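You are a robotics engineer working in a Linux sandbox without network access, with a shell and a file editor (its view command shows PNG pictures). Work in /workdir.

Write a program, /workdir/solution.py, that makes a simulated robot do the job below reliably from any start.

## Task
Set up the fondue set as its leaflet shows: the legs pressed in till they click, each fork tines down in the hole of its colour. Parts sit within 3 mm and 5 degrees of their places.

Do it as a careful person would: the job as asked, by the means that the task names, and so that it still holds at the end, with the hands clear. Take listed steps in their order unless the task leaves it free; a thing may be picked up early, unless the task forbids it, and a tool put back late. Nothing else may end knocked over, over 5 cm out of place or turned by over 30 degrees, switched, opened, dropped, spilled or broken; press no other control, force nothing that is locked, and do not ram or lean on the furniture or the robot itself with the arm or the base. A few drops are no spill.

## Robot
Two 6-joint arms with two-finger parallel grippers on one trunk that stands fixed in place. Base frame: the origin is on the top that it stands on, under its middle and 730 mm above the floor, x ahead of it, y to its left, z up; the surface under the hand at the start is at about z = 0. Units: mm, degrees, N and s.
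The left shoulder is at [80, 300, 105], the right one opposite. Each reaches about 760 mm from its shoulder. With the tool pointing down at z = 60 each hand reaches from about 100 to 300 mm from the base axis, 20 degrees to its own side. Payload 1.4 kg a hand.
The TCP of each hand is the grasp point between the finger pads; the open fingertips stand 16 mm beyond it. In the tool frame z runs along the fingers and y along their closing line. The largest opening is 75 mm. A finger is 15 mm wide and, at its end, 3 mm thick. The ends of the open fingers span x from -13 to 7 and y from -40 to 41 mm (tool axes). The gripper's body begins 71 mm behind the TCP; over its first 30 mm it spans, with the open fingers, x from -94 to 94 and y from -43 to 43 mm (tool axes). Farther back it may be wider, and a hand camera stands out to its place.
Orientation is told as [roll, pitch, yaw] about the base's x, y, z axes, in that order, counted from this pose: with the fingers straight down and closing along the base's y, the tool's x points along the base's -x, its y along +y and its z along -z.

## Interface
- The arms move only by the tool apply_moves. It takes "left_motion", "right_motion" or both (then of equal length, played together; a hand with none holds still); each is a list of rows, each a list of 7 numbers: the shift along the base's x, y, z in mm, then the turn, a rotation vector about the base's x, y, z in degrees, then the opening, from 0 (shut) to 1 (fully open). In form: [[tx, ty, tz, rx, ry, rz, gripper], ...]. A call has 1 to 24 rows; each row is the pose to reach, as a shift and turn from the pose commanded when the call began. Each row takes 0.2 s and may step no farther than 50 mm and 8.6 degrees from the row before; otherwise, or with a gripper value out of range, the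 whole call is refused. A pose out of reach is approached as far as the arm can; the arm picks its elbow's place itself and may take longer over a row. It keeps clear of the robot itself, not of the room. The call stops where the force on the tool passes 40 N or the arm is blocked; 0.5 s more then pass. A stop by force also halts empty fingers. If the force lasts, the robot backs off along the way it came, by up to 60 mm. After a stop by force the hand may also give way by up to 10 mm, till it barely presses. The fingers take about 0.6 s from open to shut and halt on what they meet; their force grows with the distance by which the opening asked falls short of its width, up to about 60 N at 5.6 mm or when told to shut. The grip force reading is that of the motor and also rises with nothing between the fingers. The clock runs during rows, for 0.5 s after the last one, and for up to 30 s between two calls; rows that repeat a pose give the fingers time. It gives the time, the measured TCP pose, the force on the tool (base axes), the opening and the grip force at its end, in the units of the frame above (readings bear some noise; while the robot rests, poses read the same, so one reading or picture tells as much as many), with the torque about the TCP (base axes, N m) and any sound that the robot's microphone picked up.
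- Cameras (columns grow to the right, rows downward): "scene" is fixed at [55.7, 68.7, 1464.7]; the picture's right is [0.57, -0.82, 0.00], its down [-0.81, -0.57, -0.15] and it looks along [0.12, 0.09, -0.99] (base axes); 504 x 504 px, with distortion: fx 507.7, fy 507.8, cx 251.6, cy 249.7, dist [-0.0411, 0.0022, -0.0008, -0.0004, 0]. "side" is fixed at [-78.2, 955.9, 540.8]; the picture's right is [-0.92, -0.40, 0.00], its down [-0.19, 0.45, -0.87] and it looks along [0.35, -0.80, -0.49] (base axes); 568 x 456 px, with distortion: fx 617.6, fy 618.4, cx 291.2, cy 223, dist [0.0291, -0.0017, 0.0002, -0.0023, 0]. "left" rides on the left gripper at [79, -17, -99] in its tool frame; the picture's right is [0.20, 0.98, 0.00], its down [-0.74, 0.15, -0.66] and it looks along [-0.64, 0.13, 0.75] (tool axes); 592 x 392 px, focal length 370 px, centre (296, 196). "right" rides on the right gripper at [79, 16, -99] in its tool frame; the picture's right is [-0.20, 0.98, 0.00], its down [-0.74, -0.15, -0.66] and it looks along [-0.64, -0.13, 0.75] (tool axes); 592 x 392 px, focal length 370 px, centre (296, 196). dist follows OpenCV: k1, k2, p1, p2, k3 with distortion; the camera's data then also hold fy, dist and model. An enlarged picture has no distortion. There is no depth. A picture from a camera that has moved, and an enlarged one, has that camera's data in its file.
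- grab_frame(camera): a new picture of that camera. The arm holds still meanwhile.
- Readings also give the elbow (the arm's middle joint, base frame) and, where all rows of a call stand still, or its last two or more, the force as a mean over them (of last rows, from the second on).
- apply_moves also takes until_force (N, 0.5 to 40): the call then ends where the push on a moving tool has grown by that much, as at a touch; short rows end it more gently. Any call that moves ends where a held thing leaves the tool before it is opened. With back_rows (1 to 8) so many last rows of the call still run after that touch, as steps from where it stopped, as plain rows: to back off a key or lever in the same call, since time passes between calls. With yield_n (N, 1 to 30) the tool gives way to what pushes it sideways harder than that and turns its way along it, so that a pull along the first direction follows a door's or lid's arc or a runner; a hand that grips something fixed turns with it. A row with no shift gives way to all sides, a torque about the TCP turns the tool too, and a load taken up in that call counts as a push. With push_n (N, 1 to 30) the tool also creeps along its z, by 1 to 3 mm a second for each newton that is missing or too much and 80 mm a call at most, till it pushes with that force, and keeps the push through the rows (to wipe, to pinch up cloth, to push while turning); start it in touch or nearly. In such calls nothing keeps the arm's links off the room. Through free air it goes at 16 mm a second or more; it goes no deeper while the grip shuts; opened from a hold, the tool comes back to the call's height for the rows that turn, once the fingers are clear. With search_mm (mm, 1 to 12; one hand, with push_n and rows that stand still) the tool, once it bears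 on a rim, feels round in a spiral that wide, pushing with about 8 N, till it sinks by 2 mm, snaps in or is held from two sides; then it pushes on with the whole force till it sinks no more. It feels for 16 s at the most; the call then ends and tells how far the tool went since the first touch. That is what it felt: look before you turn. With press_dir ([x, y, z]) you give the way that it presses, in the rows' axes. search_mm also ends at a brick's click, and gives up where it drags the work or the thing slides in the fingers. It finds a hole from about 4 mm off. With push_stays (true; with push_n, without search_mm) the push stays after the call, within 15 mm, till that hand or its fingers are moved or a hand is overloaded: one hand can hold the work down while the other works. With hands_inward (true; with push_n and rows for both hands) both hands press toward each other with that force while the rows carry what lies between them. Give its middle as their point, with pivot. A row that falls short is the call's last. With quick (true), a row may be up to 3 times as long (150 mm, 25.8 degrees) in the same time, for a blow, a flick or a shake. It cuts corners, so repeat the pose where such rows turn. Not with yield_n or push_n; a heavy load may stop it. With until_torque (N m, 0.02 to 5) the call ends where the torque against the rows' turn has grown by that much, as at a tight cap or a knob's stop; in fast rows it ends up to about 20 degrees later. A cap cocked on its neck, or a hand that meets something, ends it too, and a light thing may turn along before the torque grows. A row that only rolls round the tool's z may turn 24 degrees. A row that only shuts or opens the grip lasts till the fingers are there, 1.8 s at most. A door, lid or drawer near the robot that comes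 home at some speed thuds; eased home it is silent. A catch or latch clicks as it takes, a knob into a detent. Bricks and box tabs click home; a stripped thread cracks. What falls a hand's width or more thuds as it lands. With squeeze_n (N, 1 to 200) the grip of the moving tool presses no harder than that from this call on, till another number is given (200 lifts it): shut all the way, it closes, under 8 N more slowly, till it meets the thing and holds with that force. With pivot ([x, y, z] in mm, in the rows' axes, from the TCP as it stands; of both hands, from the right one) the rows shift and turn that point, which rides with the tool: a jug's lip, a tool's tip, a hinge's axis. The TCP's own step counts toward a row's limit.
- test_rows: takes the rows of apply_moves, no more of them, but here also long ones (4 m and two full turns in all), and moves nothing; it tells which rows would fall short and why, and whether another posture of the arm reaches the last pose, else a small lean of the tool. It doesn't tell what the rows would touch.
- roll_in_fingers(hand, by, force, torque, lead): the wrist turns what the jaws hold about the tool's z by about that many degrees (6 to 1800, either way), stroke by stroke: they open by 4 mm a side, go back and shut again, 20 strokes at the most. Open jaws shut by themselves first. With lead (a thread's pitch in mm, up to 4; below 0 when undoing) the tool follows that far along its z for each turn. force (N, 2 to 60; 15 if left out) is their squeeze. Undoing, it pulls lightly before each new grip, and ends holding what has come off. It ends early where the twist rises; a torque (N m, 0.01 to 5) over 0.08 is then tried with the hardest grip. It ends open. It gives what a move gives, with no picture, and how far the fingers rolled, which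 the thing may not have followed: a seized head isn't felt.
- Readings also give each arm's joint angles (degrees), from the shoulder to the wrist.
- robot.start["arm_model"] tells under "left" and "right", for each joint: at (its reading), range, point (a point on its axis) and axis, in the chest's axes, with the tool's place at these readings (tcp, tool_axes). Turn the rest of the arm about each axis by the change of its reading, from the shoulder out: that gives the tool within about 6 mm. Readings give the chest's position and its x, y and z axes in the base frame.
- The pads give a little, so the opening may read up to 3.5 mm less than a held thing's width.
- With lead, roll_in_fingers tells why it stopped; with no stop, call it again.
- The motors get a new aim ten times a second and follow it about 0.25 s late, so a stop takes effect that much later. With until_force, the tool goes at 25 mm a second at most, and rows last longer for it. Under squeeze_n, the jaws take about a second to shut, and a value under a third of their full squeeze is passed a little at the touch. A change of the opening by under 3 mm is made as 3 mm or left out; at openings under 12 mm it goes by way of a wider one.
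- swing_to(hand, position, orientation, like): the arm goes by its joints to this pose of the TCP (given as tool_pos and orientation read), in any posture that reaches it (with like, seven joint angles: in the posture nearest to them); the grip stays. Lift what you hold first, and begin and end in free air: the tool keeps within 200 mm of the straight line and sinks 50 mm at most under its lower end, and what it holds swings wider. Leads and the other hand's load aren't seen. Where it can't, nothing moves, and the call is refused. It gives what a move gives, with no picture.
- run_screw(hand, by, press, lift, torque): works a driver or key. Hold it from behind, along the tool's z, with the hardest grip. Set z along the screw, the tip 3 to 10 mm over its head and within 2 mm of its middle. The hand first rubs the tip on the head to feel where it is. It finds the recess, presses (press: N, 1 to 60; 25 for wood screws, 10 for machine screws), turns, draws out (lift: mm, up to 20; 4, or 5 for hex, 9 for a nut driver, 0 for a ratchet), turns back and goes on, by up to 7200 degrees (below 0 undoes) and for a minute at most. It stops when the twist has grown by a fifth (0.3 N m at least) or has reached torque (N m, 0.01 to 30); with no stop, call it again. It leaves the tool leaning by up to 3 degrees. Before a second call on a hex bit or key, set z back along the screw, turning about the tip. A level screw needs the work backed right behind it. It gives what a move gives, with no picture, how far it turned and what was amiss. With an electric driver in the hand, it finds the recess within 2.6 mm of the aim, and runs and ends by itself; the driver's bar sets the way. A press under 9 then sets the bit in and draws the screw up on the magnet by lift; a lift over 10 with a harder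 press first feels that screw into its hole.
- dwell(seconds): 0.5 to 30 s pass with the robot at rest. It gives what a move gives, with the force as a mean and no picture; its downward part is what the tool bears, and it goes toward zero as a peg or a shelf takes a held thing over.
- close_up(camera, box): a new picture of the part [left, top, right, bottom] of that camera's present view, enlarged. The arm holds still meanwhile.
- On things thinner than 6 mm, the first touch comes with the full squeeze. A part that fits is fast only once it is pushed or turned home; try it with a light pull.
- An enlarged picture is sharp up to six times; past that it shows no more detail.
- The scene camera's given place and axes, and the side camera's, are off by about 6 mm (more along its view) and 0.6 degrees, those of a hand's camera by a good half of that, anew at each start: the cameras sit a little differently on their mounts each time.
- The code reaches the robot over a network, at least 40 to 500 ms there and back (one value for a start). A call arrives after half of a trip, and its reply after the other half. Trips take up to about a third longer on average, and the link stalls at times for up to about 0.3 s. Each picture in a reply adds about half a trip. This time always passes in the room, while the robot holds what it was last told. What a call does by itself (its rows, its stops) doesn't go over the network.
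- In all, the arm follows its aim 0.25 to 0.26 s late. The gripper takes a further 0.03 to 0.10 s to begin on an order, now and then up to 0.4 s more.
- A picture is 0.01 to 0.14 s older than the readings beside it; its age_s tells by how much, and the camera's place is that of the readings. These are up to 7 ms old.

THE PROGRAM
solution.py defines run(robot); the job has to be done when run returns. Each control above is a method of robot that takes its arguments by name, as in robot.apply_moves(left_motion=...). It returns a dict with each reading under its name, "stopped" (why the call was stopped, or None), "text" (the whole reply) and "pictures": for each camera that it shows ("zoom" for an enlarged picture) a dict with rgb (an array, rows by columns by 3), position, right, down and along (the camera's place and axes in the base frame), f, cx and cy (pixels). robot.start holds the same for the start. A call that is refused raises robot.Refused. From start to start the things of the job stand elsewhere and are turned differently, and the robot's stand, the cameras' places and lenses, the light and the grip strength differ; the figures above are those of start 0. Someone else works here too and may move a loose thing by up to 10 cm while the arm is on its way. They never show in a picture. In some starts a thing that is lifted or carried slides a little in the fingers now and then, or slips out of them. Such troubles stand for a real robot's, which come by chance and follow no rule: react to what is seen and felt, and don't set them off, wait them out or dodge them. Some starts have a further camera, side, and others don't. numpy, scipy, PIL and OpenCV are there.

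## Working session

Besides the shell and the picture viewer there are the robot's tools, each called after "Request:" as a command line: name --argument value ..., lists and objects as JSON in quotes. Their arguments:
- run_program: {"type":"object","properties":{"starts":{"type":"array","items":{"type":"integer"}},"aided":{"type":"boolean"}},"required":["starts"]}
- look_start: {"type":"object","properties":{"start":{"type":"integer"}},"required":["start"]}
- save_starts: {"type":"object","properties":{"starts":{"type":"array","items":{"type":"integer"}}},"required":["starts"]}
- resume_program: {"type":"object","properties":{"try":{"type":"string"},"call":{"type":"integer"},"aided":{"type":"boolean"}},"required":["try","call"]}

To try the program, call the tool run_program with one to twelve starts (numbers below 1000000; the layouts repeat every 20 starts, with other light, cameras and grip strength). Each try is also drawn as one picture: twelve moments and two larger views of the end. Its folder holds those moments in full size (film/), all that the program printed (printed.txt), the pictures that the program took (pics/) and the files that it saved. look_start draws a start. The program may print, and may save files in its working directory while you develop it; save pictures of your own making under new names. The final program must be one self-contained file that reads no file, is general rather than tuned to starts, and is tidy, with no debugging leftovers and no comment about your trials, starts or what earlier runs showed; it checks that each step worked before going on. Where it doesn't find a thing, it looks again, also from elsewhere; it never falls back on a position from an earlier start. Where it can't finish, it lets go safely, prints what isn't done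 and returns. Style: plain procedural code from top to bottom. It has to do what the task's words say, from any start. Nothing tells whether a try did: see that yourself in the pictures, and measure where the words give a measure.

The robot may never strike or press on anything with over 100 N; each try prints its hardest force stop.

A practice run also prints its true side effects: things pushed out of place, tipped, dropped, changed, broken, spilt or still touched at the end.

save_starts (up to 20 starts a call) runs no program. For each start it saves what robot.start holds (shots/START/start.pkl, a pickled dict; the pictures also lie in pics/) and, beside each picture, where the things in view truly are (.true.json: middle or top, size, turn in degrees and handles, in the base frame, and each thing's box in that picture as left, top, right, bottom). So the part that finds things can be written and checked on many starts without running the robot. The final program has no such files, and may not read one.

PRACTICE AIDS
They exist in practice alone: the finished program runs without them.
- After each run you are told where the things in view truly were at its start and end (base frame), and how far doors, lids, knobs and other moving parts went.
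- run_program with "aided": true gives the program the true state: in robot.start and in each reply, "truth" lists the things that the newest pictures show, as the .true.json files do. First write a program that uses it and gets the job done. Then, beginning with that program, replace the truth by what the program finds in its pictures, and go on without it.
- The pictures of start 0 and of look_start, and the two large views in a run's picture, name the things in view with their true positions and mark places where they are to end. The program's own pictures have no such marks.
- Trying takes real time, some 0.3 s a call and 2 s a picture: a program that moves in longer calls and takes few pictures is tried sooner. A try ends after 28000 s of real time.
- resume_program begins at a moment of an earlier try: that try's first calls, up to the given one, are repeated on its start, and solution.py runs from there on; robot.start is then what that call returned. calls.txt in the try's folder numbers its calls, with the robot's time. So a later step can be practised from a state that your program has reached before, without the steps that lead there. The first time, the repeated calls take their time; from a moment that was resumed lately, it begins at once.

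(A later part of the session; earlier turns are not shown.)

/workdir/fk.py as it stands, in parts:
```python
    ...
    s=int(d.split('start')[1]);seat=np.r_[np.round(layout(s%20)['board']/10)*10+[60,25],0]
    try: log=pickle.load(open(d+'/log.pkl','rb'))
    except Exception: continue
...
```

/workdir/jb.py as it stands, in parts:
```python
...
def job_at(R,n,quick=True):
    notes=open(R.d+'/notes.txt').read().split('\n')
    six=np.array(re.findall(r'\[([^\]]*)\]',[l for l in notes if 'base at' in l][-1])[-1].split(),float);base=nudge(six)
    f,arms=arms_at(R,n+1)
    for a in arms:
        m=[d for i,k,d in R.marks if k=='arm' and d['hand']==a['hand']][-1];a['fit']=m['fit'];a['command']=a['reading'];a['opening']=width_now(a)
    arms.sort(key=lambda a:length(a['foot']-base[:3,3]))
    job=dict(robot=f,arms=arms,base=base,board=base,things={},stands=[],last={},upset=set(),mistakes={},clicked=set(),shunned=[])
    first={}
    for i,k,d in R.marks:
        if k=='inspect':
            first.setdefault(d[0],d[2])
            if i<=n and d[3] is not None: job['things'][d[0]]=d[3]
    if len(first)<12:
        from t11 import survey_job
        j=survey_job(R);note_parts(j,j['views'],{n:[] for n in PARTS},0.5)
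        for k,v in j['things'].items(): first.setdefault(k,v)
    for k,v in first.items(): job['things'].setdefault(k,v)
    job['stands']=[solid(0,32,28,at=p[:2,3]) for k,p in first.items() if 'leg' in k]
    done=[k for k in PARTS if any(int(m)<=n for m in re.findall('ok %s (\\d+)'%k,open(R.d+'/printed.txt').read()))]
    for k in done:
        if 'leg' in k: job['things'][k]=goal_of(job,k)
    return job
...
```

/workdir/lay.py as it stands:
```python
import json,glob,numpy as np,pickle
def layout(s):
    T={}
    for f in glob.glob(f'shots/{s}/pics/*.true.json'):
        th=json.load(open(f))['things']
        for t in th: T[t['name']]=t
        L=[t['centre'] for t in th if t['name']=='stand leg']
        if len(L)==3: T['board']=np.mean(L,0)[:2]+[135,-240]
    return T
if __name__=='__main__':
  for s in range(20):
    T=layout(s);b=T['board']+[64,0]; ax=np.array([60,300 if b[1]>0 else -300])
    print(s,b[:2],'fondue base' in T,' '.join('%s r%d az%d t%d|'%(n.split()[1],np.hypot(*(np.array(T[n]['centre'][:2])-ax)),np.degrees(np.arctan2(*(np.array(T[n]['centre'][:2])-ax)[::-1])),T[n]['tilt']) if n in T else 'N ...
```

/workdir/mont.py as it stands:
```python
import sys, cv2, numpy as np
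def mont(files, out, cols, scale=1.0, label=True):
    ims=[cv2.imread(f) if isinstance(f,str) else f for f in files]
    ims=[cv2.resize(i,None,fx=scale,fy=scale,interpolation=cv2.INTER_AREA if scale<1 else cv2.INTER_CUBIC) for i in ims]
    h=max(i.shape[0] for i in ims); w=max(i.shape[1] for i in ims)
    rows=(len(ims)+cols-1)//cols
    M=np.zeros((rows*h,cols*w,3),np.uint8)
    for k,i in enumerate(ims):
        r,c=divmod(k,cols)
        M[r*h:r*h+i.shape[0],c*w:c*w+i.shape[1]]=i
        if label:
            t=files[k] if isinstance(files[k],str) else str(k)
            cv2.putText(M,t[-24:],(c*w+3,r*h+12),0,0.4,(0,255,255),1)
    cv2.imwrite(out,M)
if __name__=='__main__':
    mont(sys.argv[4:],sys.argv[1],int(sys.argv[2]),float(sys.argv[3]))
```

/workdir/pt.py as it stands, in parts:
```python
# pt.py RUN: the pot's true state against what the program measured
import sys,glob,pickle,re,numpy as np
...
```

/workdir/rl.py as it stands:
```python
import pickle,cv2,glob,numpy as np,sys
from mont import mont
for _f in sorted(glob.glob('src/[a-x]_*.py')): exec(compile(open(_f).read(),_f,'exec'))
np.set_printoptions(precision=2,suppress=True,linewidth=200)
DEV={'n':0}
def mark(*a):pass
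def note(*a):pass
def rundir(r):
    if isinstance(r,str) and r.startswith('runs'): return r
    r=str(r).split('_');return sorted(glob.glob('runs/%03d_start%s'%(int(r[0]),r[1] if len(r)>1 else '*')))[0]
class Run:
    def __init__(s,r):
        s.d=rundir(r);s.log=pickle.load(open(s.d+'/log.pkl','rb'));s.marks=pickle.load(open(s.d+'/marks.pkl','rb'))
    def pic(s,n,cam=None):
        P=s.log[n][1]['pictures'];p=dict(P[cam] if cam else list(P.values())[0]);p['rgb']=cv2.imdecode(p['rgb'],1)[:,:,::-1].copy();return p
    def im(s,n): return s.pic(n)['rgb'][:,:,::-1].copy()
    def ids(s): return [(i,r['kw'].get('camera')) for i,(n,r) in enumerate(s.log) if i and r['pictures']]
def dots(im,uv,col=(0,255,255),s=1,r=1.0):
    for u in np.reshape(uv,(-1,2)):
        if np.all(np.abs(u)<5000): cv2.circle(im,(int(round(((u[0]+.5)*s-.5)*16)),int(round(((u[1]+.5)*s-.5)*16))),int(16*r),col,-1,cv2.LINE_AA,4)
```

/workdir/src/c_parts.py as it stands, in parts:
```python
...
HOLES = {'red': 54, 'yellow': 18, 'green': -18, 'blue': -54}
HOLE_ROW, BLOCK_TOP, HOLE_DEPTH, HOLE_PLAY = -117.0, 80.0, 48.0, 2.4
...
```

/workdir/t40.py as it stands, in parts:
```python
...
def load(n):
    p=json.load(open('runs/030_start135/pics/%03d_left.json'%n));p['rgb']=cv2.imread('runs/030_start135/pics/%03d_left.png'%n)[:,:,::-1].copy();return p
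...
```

Request:
run_program --starts '[140,141,142,143,145,147,148]'

```text
start 140: the program ran to its end; ended at 1480 s after 777 calls; force stops 0; side effects: none; picture: runs/033_start140/film.png
truly, at the start (base frame, mm): burner cup middle [216.0, 369.0, 24.0], turned -105.0 degrees; fuel tin middle [250.0, 259.0, 25.0], turned 123.0 degrees; burner lid middle [115.0, 86.0, 15.0], turned -47.0 degrees; pot ring middle [425.0, -5.0, 16.0], turned -90.0 degrees; fondue pot middle [389.0, 504.0, 41.0], turned -96.0 degrees; fondue fork middle [261.0, -19.0, 27.0], turned -90.0 degrees; fondue fork middle [261.0, 65.0, 27.0], turned -90.0 degrees; fondue fork middle [261.0, -61.0, 27.0], turned -90.0 degrees; fondue fork middle [261.0, 23.0, 27.0], turned -90.0 degrees; stand leg middle [185.0, 530.0, 60.0], turned -90.0 degrees; stand leg middle [185.0, 480.0, 60.0], turned -90.0 degrees; stand leg middle [185.0, 430.0, 60.0], turned -90.0 degrees; fondue base middle [384.0, 240.0, 45.0], turned -90.0 degrees; teal t-shirt middle [338.0, -211.0, 32.0], its own corners (two of the hem, then the upper outer ends) [[259.0, -215.0, 1.0], [331.0, -207.0, 1.0], [387.0, -309.0, 1.0], [283.0, -134.0, 1.0]], the middle of its top edge [422.0, -233.0, 5.0], 20% lying open; grey work board middle [320.0, 240.0, 16.0], turned -90.0 degrees; fondue set leaflet middle [598.0, 224.0, 133.0], turned -90.0 degrees
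truly, at the end (base frame, mm): burner cup middle [380.0, 264.0, 42.0], turned -103.0 degrees; fuel tin middle [380.0, 265.0, 47.0], turned 129.0 degrees; burner lid middle [380.0, 266.0, 64.0], turned 25.0 degrees; pot ring middle [380.0, 264.0, 116.0], turned -65.0 degrees; fondue pot middle [381.0, 265.0, 146.0], turned -90.0 degrees; fondue fork middle [436.0, 149.0, 121.0], turned 89.0 degrees; fondue fork middle [400.0, 147.0, 121.0], turned 89.0 degrees; fondue fork middle [364.0, 148.0, 121.0], turned 90.0 degrees; fondue fork middle [328.0, 148.0, 121.0], turned 86.0 degrees; stand leg middle [351.0, 215.0, 76.0], turned -168.0 degrees; stand leg middle [351.0, 315.0, 76.0], turned -133.0 degrees; stand leg middle [438.0, 265.0, 76.0], turned -142.0 degrees; teal t-shirt middle [338.0, -211.0, 32.0], its own corners (two of the hem, then the upper outer ends) [[259.0, -215.0, 1.0], [331.0, -207.0, 1.0], [387.0, -309.0, 1.0], [283.0, -134.0, 1.0]], the middle of its top edge [422.0, -233.0, 5.0], 20% lying open; grey work board middle [320.0, 240.0, 16.0], turned -90.0 degrees; fondue base middle [384.0, 240.0, 45.0], turned -90.0 degrees; lid middle [615.0, -330.0, 167.0], turned -90.0 degrees
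yellow fork: the yellow fork doesn't go down
The fondue set is set up.

start 141: the program ran to its end; ended at 1483 s after 779 calls; force stops 0; side effects: none; picture: runs/033_start141/film.png
truly, at the start (base frame, mm): burner cup middle [293.0, -94.0, 24.0], turned 178.0 degrees; fuel tin middle [148.0, -270.0, 15.0], turned -175.0 degrees; burner lid middle [157.0, -349.0, 15.0], turned -95.0 degrees; pot ring middle [475.0, -405.0, 16.0], turned -90.0 degrees; fondue pot middle [400.0, 86.0, 41.0], turned 17.0 degrees; fondue fork middle [311.0, -419.0, 27.0], turned -90.0 degrees; fondue fork middle [311.0, -335.0, 27.0], turned -90.0 degrees; fondue fork middle [311.0, -461.0, 27.0], turned -90.0 degrees; fondue fork middle [311.0, -377.0, 27.0], turned -90.0 degrees; stand leg middle [235.0, 130.0, 60.0], turned -90.0 degrees; stand leg middle [235.0, 80.0, 60.0], turned -90.0 degrees; stand leg middle [235.0, 30.0, 60.0], turned -90.0 degrees; red napkin middle [365.0, 348.0, 17.0], its own corners [[344.0, 452.0, 1.0], [272.0, 335.0, 5.0], [356.0, 204.0, 26.0], [467.0, 404.0, 1.0]], 35% lying open; fondue base middle [434.0, -160.0, 45.0], turned -90.0 degrees; grey work board middle [370.0, -160.0, 16.0], turned -90.0 degrees; fondue set leaflet middle [649.0, -201.0, 133.0], turned -90.0 degrees
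truly, at the end (base frame, mm): burner cup middle [429.0, -136.0, 42.0], turned 159.0 degrees; fuel tin middle [431.0, -136.0, 47.0], turned -43.0 degrees; burner lid middle [430.0, -136.0, 64.0], turned -80.0 degrees; pot ring middle [428.0, -135.0, 116.0], turned -57.0 degrees; fondue pot middle [429.0, -134.0, 146.0], turned 92.0 degrees; fondue fork middle [487.0, -251.0, 121.0], turned 88.0 degrees; fondue fork middle [450.0, -252.0, 121.0], turned 92.0 degrees; fondue fork middle [414.0, -252.0, 121.0], turned 90.0 degrees; fondue fork middle [378.0, -253.0, 121.0], turned 89.0 degrees; stand leg middle [488.0, -135.0, 76.0], turned -143.0 degrees; stand leg middle [401.0, -85.0, 76.0], turned -125.0 degrees; stand leg middle [401.0, -185.0, 76.0], turned -133.0 degrees; red napkin middle [365.0, 348.0, 17.0], its own corners [[344.0, 452.0, 1.0], [272.0, 335.0, 5.0], [356.0, 204.0, 26.0], [467.0, 404.0, 1.0]], 35% lying open; grey work board middle [370.0, -160.0, 16.0], turned -90.0 degrees; fondue base middle [434.0, -160.0, 45.0], turned -90.0 degrees; teal t-shirt middle [388.0, -611.0, 32.0], its own corners (two of the hem, then the upper outer ends) [[309.0, -615.0, 1.0], [381.0, -607.0, 1.0], [437.0, -709.0, 1.0], [333.0, -534.0, 1.0]], the middle of its top edge [472.0, -633.0, 5.0], 20% lying open
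The fondue set is set up.

start 142: the program ran to its end; ended at 1328 s after 725 calls; force stops 0; side effects: none; picture: runs/033_start142/film.png
truly, at the start (base frame, mm): burner cup middle [249.0, 325.0, 24.0], turned 17.0 degrees; fuel tin middle [115.0, 147.0, 15.0], turned -111.0 degrees; burner lid middle [240.0, 149.0, 25.0], turned -105.0 degrees; pot ring middle [425.0, -5.0, 16.0], turned -90.0 degrees; fondue pot middle [327.0, 472.0, 41.0], turned 20.0 degrees; fondue fork middle [261.0, -19.0, 27.0], turned -90.0 degrees; fondue fork middle [261.0, 65.0, 27.0], turned -90.0 degrees; fondue fork middle [261.0, -61.0, 27.0], turned -90.0 degrees; fondue fork middle [261.0, 23.0, 27.0], turned -90.0 degrees; stand leg middle [185.0, 530.0, 60.0], turned -90.0 degrees; stand leg middle [185.0, 480.0, 60.0], turned -90.0 degrees; stand leg middle [185.0, 430.0, 60.0], turned -90.0 degrees; fondue base middle [384.0, 240.0, 45.0], turned -90.0 degrees; teal t-shirt middle [338.0, -211.0, 32.0], its own corners (two of the hem, then the upper outer ends) [[259.0, -215.0, 1.0], [331.0, -207.0, 1.0], [387.0, -309.0, 1.0], [283.0, -134.0, 1.0]], the middle of its top edge [422.0, -233.0, 5.0], 20% lying open; grey work board middle [320.0, 240.0, 16.0], turned -90.0 degrees; fondue set leaflet middle [595.0, 240.0, 133.0], turned -90.0 degrees
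truly, at the end (base frame, mm): burner cup middle [379.0, 266.0, 42.0], turned 19.0 degrees; fuel tin middle [379.0, 266.0, 47.0], turned -66.0 degrees; burner lid middle [380.0, 266.0, 64.0], turned -65.0 degrees; pot ring middle [379.0, 266.0, 116.0], turned -47.0 degrees; fondue pot middle [379.0, 265.0, 146.0], turned -90.0 degrees; fondue fork middle [436.0, 149.0, 121.0], turned 90.0 degrees; fondue fork middle [401.0, 149.0, 121.0], turned 86.0 degrees; fondue fork middle [364.0, 149.0, 121.0], turned 94.0 degrees; fondue fork middle [328.0, 149.0, 121.0], turned 90.0 degrees; stand leg middle [351.0, 215.0, 76.0], turned -174.0 degrees; stand leg middle [351.0, 315.0, 76.0], turned -146.0 degrees; stand leg middle [438.0, 265.0, 76.0], turned -143.0 degrees; teal t-shirt middle [338.0, -211.0, 32.0], its own corners (two of the hem, then the upper outer ends) [[259.0, -215.0, 1.0], [331.0, -207.0, 1.0], [387.0, -309.0, 1.0], [283.0, -134.0, 1.0]], the middle of its top edge [422.0, -233.0, 5.0], 20% lying open; grey work board middle [320.0, 240.0, 16.0], turned -90.0 degrees; fondue base middle [384.0, 240.0, 45.0], turned -90.0 degrees; fondue set leaflet middle [595.0, 240.0, 133.0], turned -90.0 degrees
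green fork: the green fork doesn't go down
The fondue set is set up.

start 143: the program ran to its end; ended at 1331 s after 745 calls; force stops 0; side effects: none; picture: runs/033_start143/film.png
truly, at the start (base frame, mm): burner cup middle [257.0, 403.0, 24.0], turned -167.0 degrees; fuel tin middle [215.0, 329.0, 25.0], turned -170.0 degrees; burner lid middle [168.0, 215.0, 25.0], turned 83.0 degrees; pot ring middle [425.0, 45.0, 16.0], turned -90.0 degrees; fondue pot middle [384.0, 548.0, 41.0], turned -127.0 degrees; fondue fork middle [261.0, 31.0, 27.0], turned -90.0 degrees; fondue fork middle [261.0, 115.0, 27.0], turned -90.0 degrees; fondue fork middle [261.0, -11.0, 27.0], turned -90.0 degrees; fondue fork middle [261.0, 73.0, 27.0], turned -90.0 degrees; stand leg middle [185.0, 580.0, 60.0], turned -90.0 degrees; stand leg middle [185.0, 530.0, 60.0], turned -90.0 degrees; stand leg middle [185.0, 480.0, 60.0], turned -90.0 degrees; fondue base middle [384.0, 290.0, 45.0], turned -90.0 degrees; grey work board middle [320.0, 290.0, 16.0], turned -90.0 degrees; teal t-shirt middle [338.0, -161.0, 32.0], its own corners (two of the hem, then the upper outer ends) [[259.0, -165.0, 1.0], [331.0, -157.0, 1.0], [387.0, -259.0, 1.0], [283.0, -84.0, 1.0]], the middle of its top edge [422.0, -183.0, 5.0], 20% lying open; fondue set leaflet middle [595.0, 290.0, 133.0], turned -90.0 degrees
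truly, at the end (base frame, mm): burner cup middle [380.0, 314.0, 42.0], turned 173.0 degrees; fuel tin middle [381.0, 314.0, 47.0], turned 176.0 degrees; burner lid middle [381.0, 314.0, 64.0], turned 105.0 degrees; pot ring middle [380.0, 315.0, 116.0], turned -50.0 degrees; fondue pot middle [381.0, 316.0, 146.0], turned -92.0 degrees; fondue fork middle [437.0, 198.0, 121.0], turned 87.0 degrees; fondue fork middle [400.0, 197.0, 121.0], turned 91.0 degrees; fondue fork middle [364.0, 199.0, 121.0], turned 88.0 degrees; fondue fork middle [328.0, 199.0, 121.0], turned 87.0 degrees; stand leg middle [351.0, 265.0, 76.0], turned -164.0 degrees; stand leg middle [351.0, 365.0, 76.0], turned -131.0 degrees; stand leg middle [438.0, 315.0, 76.0], turned -141.0 degrees; grey work board middle [320.0, 290.0, 16.0], turned -90.0 degrees; fondue base middle [384.0, 290.0, 45.0], turned -90.0 degrees; teal t-shirt middle [338.0, -161.0, 32.0], its own corners (two of the hem, then the upper outer ends) [[259.0, -165.0, 1.0], [331.0, -157.0, 1.0], [387.0, -259.0, 1.0], [283.0, -84.0, 1.0]], the middle of its top edge [422.0, -183.0, 5.0], 20% lying open; fondue set leaflet middle [595.0, 290.0, 133.0], turned -90.0 degrees
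The fondue set is set up.

start 145: the program ran to its end; ended at 1401 s after 700 calls; force stops 0; side effects: none; picture: runs/033_start145/film.png
truly, at the start (base frame, mm): burner cup middle [257.0, 393.0, 24.0], turned -171.0 degrees; fuel tin middle [220.0, 295.0, 25.0], turned -90.0 degrees; burner lid middle [169.0, 215.0, 25.0], turned -122.0 degrees; pot ring middle [425.0, 45.0, 16.0], turned -90.0 degrees; fondue pot middle [365.0, 515.0, 41.0], turned 0.0 degrees; fondue fork middle [261.0, 31.0, 27.0], turned -90.0 degrees; fondue fork middle [261.0, 115.0, 27.0], turned -90.0 degrees; fondue fork middle [261.0, -11.0, 27.0], turned -90.0 degrees; fondue fork middle [261.0, 73.0, 27.0], turned -90.0 degrees; stand leg middle [185.0, 580.0, 60.0], turned -90.0 degrees; stand leg middle [185.0, 530.0, 60.0], turned -90.0 degrees; stand leg middle [185.0, 480.0, 60.0], turned -90.0 degrees; fondue base middle [384.0, 290.0, 45.0], turned -90.0 degrees; grey work board middle [320.0, 290.0, 16.0], turned -90.0 degrees; teal t-shirt middle [338.0, -161.0, 32.0], its own corners (two of the hem, then the upper outer ends) [[259.0, -165.0, 1.0], [331.0, -157.0, 1.0], [387.0, -259.0, 1.0], [283.0, -84.0, 1.0]], the middle of its top edge [422.0, -183.0, 5.0], 20% lying open; fondue set leaflet middle [598.0, 290.0, 133.0], turned -90.0 degrees
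truly, at the end (base frame, mm): burner cup middle [381.0, 315.0, 42.0], turned 163.0 degrees; fuel tin middle [382.0, 314.0, 47.0], turned -97.0 degrees; burner lid middle [381.0, 316.0, 64.0], turned -105.0 degrees; pot ring middle [379.0, 315.0, 116.0], turned -46.0 degrees; fondue pot middle [380.0, 316.0, 146.0], turned -89.0 degrees; fondue fork middle [437.0, 199.0, 121.0], turned 89.0 degrees; fondue fork middle [400.0, 197.0, 121.0], turned 91.0 degrees; fondue fork middle [364.0, 198.0, 121.0], turned 89.0 degrees; fondue fork middle [328.0, 199.0, 121.0], turned 91.0 degrees; stand leg middle [351.0, 265.0, 76.0], turned -162.0 degrees; stand leg middle [438.0, 315.0, 76.0], turned -146.0 degrees; grey work board middle [320.0, 290.0, 16.0], turned -90.0 degrees; fondue base middle [384.0, 290.0, 45.0], turned -90.0 degrees; teal t-shirt middle [338.0, -161.0, 32.0], its own corners (two of the hem, then the upper outer ends) [[259.0, -165.0, 1.0], [331.0, -157.0, 1.0], [387.0, -259.0, 1.0], [283.0, -84.0, 1.0]], the middle of its top edge [422.0, -183.0, 5.0], 20% lying open; fondue set leaflet middle [598.0, 290.0, 133.0], turned -90.0 degrees; lid middle [615.0, -280.0, 167.0], turned -90.0 degrees
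The fondue set is set up.

start 147: the program ran to its end; ended at 1487 s after 881 calls; force stops 0; side effects: none; picture: runs/033_start147/film.png
truly, at the start (base frame, mm): burner cup middle [152.0, 44.0, 14.0], turned -6.0 degrees; fuel tin middle [278.0, 268.0, 25.0], turned -120.0 degrees; burner lid middle [287.0, 164.0, 25.0], turned 60.0 degrees; pot ring middle [475.0, -55.0, 16.0], turned -90.0 degrees; fondue pot middle [416.0, 447.0, 41.0], turned -157.0 degrees; fondue fork middle [311.0, -69.0, 27.0], turned -90.0 degrees; fondue fork middle [311.0, 15.0, 27.0], turned -90.0 degrees; fondue fork middle [311.0, -111.0, 27.0], turned -90.0 degrees; fondue fork middle [311.0, -27.0, 27.0], turned -90.0 degrees; stand leg middle [235.0, 480.0, 60.0], turned -90.0 degrees; stand leg middle [235.0, 430.0, 60.0], turned -90.0 degrees; stand leg middle [235.0, 380.0, 60.0], turned -90.0 degrees; teal t-shirt middle [388.0, -261.0, 32.0], its own corners (two of the hem, then the upper outer ends) [[309.0, -265.0, 1.0], [381.0, -257.0, 1.0], [437.0, -359.0, 1.0], [333.0, -184.0, 1.0]], the middle of its top edge [472.0, -283.0, 5.0], 20% lying open; red napkin middle [365.0, 698.0, 17.0], its own corners [[344.0, 802.0, 1.0], [272.0, 685.0, 5.0], [356.0, 554.0, 26.0], [467.0, 754.0, 1.0]], 35% lying open; lid middle [665.0, -230.0, 167.0], turned -90.0 degrees; lid middle [665.0, -380.0, 167.0], turned -90.0 degrees
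truly, at the end (base frame, mm): burner cup middle [429.0, 215.0, 42.0], turned 46.0 degrees; fuel tin middle [429.0, 214.0, 47.0], turned -127.0 degrees; burner lid middle [430.0, 215.0, 64.0], turned 77.0 degrees; pot ring middle [430.0, 215.0, 116.0], turned -61.0 degrees; fondue pot middle [430.0, 215.0, 146.0], turned 92.0 degrees; fondue fork middle [487.0, 99.0, 121.0], turned 86.0 degrees; fondue fork middle [450.0, 99.0, 121.0], turned 91.0 degrees; fondue fork middle [414.0, 99.0, 121.0], turned 93.0 degrees; fondue fork middle [378.0, 99.0, 121.0], turned 94.0 degrees; stand leg middle [401.0, 165.0, 76.0], turned -155.0 degrees; stand leg middle [401.0, 265.0, 76.0], turned -131.0 degrees; stand leg middle [488.0, 215.0, 76.0], turned -126.0 degrees; teal t-shirt middle [388.0, -261.0, 32.0], its own corners (two of the hem, then the upper outer ends) [[309.0, -265.0, 1.0], [381.0, -257.0, 1.0], [437.0, -359.0, 1.0], [333.0, -184.0, 1.0]], the middle of its top edge [472.0, -283.0, 5.0], 20% lying open; grey work board middle [370.0, 190.0, 16.0], turned -90.0 degrees; fondue base middle [434.0, 190.0, 45.0], turned -90.0 degrees; lid middle [665.0, -230.0, 167.0], turned -90.0 degrees
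blue fork: the arm was stopped on its way
The fondue set is set up.

start 148: the program ran to its end; ended at 1294 s after 791 calls; force stops 0; side effects: none; picture: runs/033_start148/film.png
truly, at the start (base frame, mm): burner cup middle [170.0, 76.0, 14.0], turned -19.0 degrees; fuel tin middle [164.0, 156.0, 15.0], turned -108.0 degrees; burner lid middle [280.0, 160.0, 25.0], turned -155.0 degrees; pot ring middle [475.0, -5.0, 16.0], turned -90.0 degrees; fondue pot middle [395.0, 501.0, 41.0], turned 151.0 degrees; fondue fork middle [311.0, -19.0, 27.0], turned -90.0 degrees; fondue fork middle [311.0, 65.0, 27.0], turned -90.0 degrees; fondue fork middle [311.0, -61.0, 27.0], turned -90.0 degrees; fondue fork middle [311.0, 23.0, 27.0], turned -90.0 degrees; stand leg middle [235.0, 530.0, 60.0], turned -90.0 degrees; stand leg middle [235.0, 480.0, 60.0], turned -90.0 degrees; stand leg middle [235.0, 430.0, 60.0], turned -90.0 degrees; fondue base middle [434.0, 240.0, 45.0], turned -90.0 degrees; grey work board middle [370.0, 240.0, 16.0], turned -90.0 degrees; teal t-shirt middle [388.0, -211.0, 32.0], its own corners (two of the hem, then the upper outer ends) [[309.0, -215.0, 1.0], [381.0, -207.0, 1.0], [437.0, -309.0, 1.0], [333.0, -134.0, 1.0]], the middle of its top edge [472.0, -233.0, 5.0], 20% lying open; fondue set leaflet middle [645.0, 240.0, 133.0], turned -90.0 degrees
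truly, at the end (base frame, mm): burner cup middle [429.0, 265.0, 42.0], turned 37.0 degrees; fuel tin middle [430.0, 265.0, 47.0], turned -67.0 degrees; burner lid middle [430.0, 265.0, 64.0], turned -120.0 degrees; pot ring middle [430.0, 266.0, 116.0], turned -46.0 degrees; fondue pot middle [430.0, 265.0, 146.0], turned 91.0 degrees; fondue fork middle [487.0, 148.0, 121.0], turned 89.0 degrees; fondue fork middle [450.0, 149.0, 121.0], turned 88.0 degrees; fondue fork middle [414.0, 148.0, 121.0], turned 90.0 degrees; fondue fork middle [378.0, 149.0, 121.0], turned 85.0 degrees; stand leg middle [401.0, 215.0, 76.0], turned -155.0 degrees; stand leg middle [401.0, 315.0, 76.0], turned -138.0 degrees; stand leg middle [488.0, 265.0, 76.0], turned -124.0 degrees; grey work board middle [370.0, 240.0, 16.0], turned -90.0 degrees; teal t-shirt middle [388.0, -211.0, 32.0], its own corners (two of the hem, then the upper outer ends) [[309.0, -215.0, 1.0], [381.0, -207.0, 1.0], [437.0, -309.0, 1.0], [333.0, -134.0, 1.0]], the middle of its top edge [472.0, -233.0, 5.0], 20% lying open; fondue base middle [434.0, 240.0, 45.0], turned -90.0 degrees; fondue set leaflet middle [645.0, 240.0, 133.0], turned -90.0 degrees
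ring: the ring slipped out of the fingers
The fondue set is set up.
```

```bash
cd /workdir && cat fk.py; python3 - <<'E'
from rl import *
import re
rows=[]
for d in sorted(glob.glob('runs/0[12][0-9]_*')):
    if int(d[5:8]) not in (19,20,21,24,25,26,29): continue
    try: log=pickle.load(open(d+'/log.pkl','rb'));notes=open(d+'/notes.txt').read().split('\n')
    except: continue
    base=[t for k,r in log for t in r.get('truth') or [] if t['name']=='fondue base'][0]['centre'];seat=np.array(base[:2])+[-4,25]
    for l in notes:
        m=re.match(r'\[(\d+)\] in place\? (\w+) fork \[(.*?)\] \[(.*?)\]',l)
        if not m: continue
        n=int(m[1]);off=np.array(m[3].split(),float);rot=np.array(m[4].split(),float)
        if np.linalg.norm(off)>9: continue
        hole=seat+[HOLES[m[2]],HOLE_ROW]
        T=[t for k,r in log[max(n-6,0):n+1] for t in r.get('truth') or [] if t['name']=='fondue fork' and np.abs(np.array(t['centre'][:2])-hole).max()<12]
        if T: rows.append([list(HOLES).index(m[2]),*off,*(np.array(T[-1]['centre'][:2])-hole),T[-1]['tilt']])
A=np.array(rows);np.save('forks.npy',A);print(len(A))
up=A[(A[:,4]>0)]
for x in (2,3,4):
    B=up[up[:,4]==x];print('true x',x,len(B),'measured',B[:,1].mean().round(2),B[:,1].std().round(2),'z',B[:,3].mean().round(2),'tilts',np.unique(B[:,6],return_counts=True))
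for y in (-2,-1,0,1,2):
    B=up[up[:,5]==y]
    if len(B): print('true y',y,len(B),'measured',B[:,2].mean().round(2),B[:,2].std().round(2))
for c in range(4): B=up[up[:,0]==c];print(list(HOLES)[c],len(B),'true',B[:,4:6].mean(0),'meas',B[:,1:3].mean(0))
print('other',A[A[:,4]<=0][:,4:].tolist())
E
```

```text
# fk.py runs...: true states of forks standing in the block (distinct states), from aided logs
import sys,glob,pickle,numpy as np
from lay import layout
for r in sys.argv[1:]:
  for d in sorted(glob.glob('runs/%03d_start*'%int(r))):
    s=int(d.split('start')[1]);seat=np.r_[np.round(layout(s%20)['board']/10)*10+[60,25],0]
    try: log=pickle.load(open(d+'/log.pkl','rb'))
    except Exception: continue
    out={};w=None
    hand='right' if s%20 in (1,11) else 'left'
    for i,(n,r_) in enumerate(log):
        w=r_.get(hand+'_width',w)
        for t in r_.get('truth',[]):
            if t['name']=='fondue fork' and w>18:
                c=np.array(t['centre'])-seat-[0,-117,121];k=int(np.clip(np.round((c[0]+54)/36),0,3));c[0]-=k*36-54
                if np.abs(c).max()<14:
                    v='(%d,%d,%d)t%s y%s'%(*np.round(c),t['tilt'],t['yaw'])
                    L=out.setdefault(k,[])
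                    if not L or L[-1]!=v: L.append(v)
    if out: print(d[5:],' | '.join('%d: '%k+' '.join(v) for k,v in sorted(out.items(),reverse=True)))
147
true x 2 120 measured 2.32 0.42 z -1.14 tilts (array([0., 1.]), array([118,   2]))
true x 3 18 measured 2.62 0.39 z -1.09 tilts (array([0., 1., 2.]), array([13,  4,  1]))
true x 4 3 measured 3.4 0.55 z -1.5 tilts (array([2.]), array([3]))
true y -1 11 measured -0.92 0.24
true y 0 39 measured -0.01 0.3
true y 1 92 measured 0.96 0.39
red 38 true [2.21 0.68] meas [2.48 0.71]
yellow 36 true [2.33 0.61] meas [2.51 0.58]
green 35 true [2.17 0.57] meas [2.3  0.44]
blue 33 true [2.12 0.39] meas [2.36 0.43]
other [[-2.0, 0.0, 0.0], [-1.0, 8.0, 7.0], [-1.0, 8.0, 7.0], [-1.0, 8.0, 7.0], [-8.0, -1.0, 7.0]]
```

```bash
cd /workdir && python3 fk.py 29 | sed 's/ y[-0-9.]*//g' | cut -c1-260; grep -h "in place? .* fork" runs/029_*/notes.txt | sed 's/  */ /g; s/\[ /[/g' | awk '!/-[0-9][0-9][0-9]\.|-9[0-9]\./' | cut -d' ' -f4- | awk '{printf "%s; ", $0} END {print ""}'
```

```text
029_start114 3: (-8,1,-1)t7 (2,1,0)t0 | 2: (-8,1,-1)t7 (3,1,0)t0 | 1: (-8,1,-1)t7 (2,1,0)t0 (3,1,0)t0 | 0: (-8,2,-1)t7
029_start119 3: (-8,1,-1)t7 (2,1,0)t0 (3,1,0)t0 | 2: (3,1,0)t0 | 1: (-8,0,-1)t7 (3,0,0)t0 | 0: (-8,0,-1)t7
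029_start121 3: (-8,1,-1)t7 (2,1,0)t0 (3,1,0)t0 | 2: (-8,1,-1)t7 (2,1,0)t0 (3,1,0)t0 | 1: (-8,1,-1)t7 (2,1,0)t0 | 0: (-8,1,-1)t7
029_start94 3: (-8,-1,-1)t7 (2,-1,0)t0 | 2: (-8,1,-1)t7 (2,1,0)t0 | 1: (-8,0,-1)t7 (2,0,0)t1 (2,0,0)t0 | 0: (-8,1,-1)t7
029_start96 3: (-8,1,-1)t7 (2,1,0)t0 (-8,0,-1)t7 (3,1,0)t1 (-8,-1,-1)t7 (2,-1,0)t0 (3,-1,0)t0 | 2: (-8,1,-1)t7 (2,1,0)t0 | 1: (-8,0,-1)t7 (2,0,0)t0 | 0: (-8,1,-1)t7
029_start98 3: (-8,1,-1)t7 (2,1,0)t0 (3,1,0)t0 | 2: (-8,1,-1)t7 (2,1,0)t0 | 1: (-8,1,-1)t7 (2,1,0)t0 | 0: (-8,1,-1)t7
red fork [2.12 1.01 -1.61] [-0.59 1.03 -0. ]; yellow fork [2.02 0.74 -0.51] [-0.93 1.16 0. ]; green fork [2.49 1.2 -1.7 ] [-0.06 0.13 -0. ]; blue fork [2.22 0.88 -1.56] [-0.58 1.06 0. ]; red fork [1.71 0.6 -1.02] [-0.61 1. 0. ]; yellow fork [2.65 1.07 -1.87] [-0.01 -0.04 0. ]; green fork [2.36 0.04 -0.46] [-0.6 0.5 0. ]; blue fork [2.21 -0.04 -1.06] [0.05 0.47 0. ]; red fork [1.78 1.06 -0.04] [0.2 1.21 0. ]; yellow fork [1.46 1.37 -0.92] [0.6 1.2 0. ]; green fork [1.82 0.61 -0.46] [0.02 0.93 -0. ]; blue fork [2.27 1.09 -1.03] [0.19 0.37 -0. ]; red fork [2.21 -1.22 -1.71] [0.06 0.35 0. ]; yellow fork [2.21 0.38 -0.99] [-0.05 0.27 -0. ]; green fork [2.12 -0.09 -1.73] [0.03 0.38 0. ]; blue fork [2.34 1.1 -0.66] [-0.12 0.46 0. ]; red fork [3.08 1.7 -1.93] [0.56 0.83 -0. ]; red fork [3.37 0.74 -1.33] [0.15 -0.97 0. ]; red fork [2.67 -1.03 -1.87] [0.09 -0.27 -0. ]; yellow fork [2.2 1.03 -1.15] [-0.02 0.36 0. ]; green fork [2.17 0.02 -0.69] [-0.07 0.34 -0. ]; blue fork [2.27 1.04 -0.54] [-0.15 0.22 0. ]; red fork [2.47 0.98 -1.6 ] [0.05 0.12 0. ]; yellow fork [2.4 1.05 -1.08] [0.19 -0.09 0. ]; green fork [2.18 1.05 -0.81] [-0.09 0.43 -0. ]; blue fork [2.18 1.08 -0.72] [-0.06 0.37 0. ]; 
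```

```bash
cd /workdir && md5sum solution.py final_v2.py
```

```text
4622a933f110636cc3d3cb88cba09dd2  solution.py
4622a933f110636cc3d3cb88cba09dd2  final_v2.py
```

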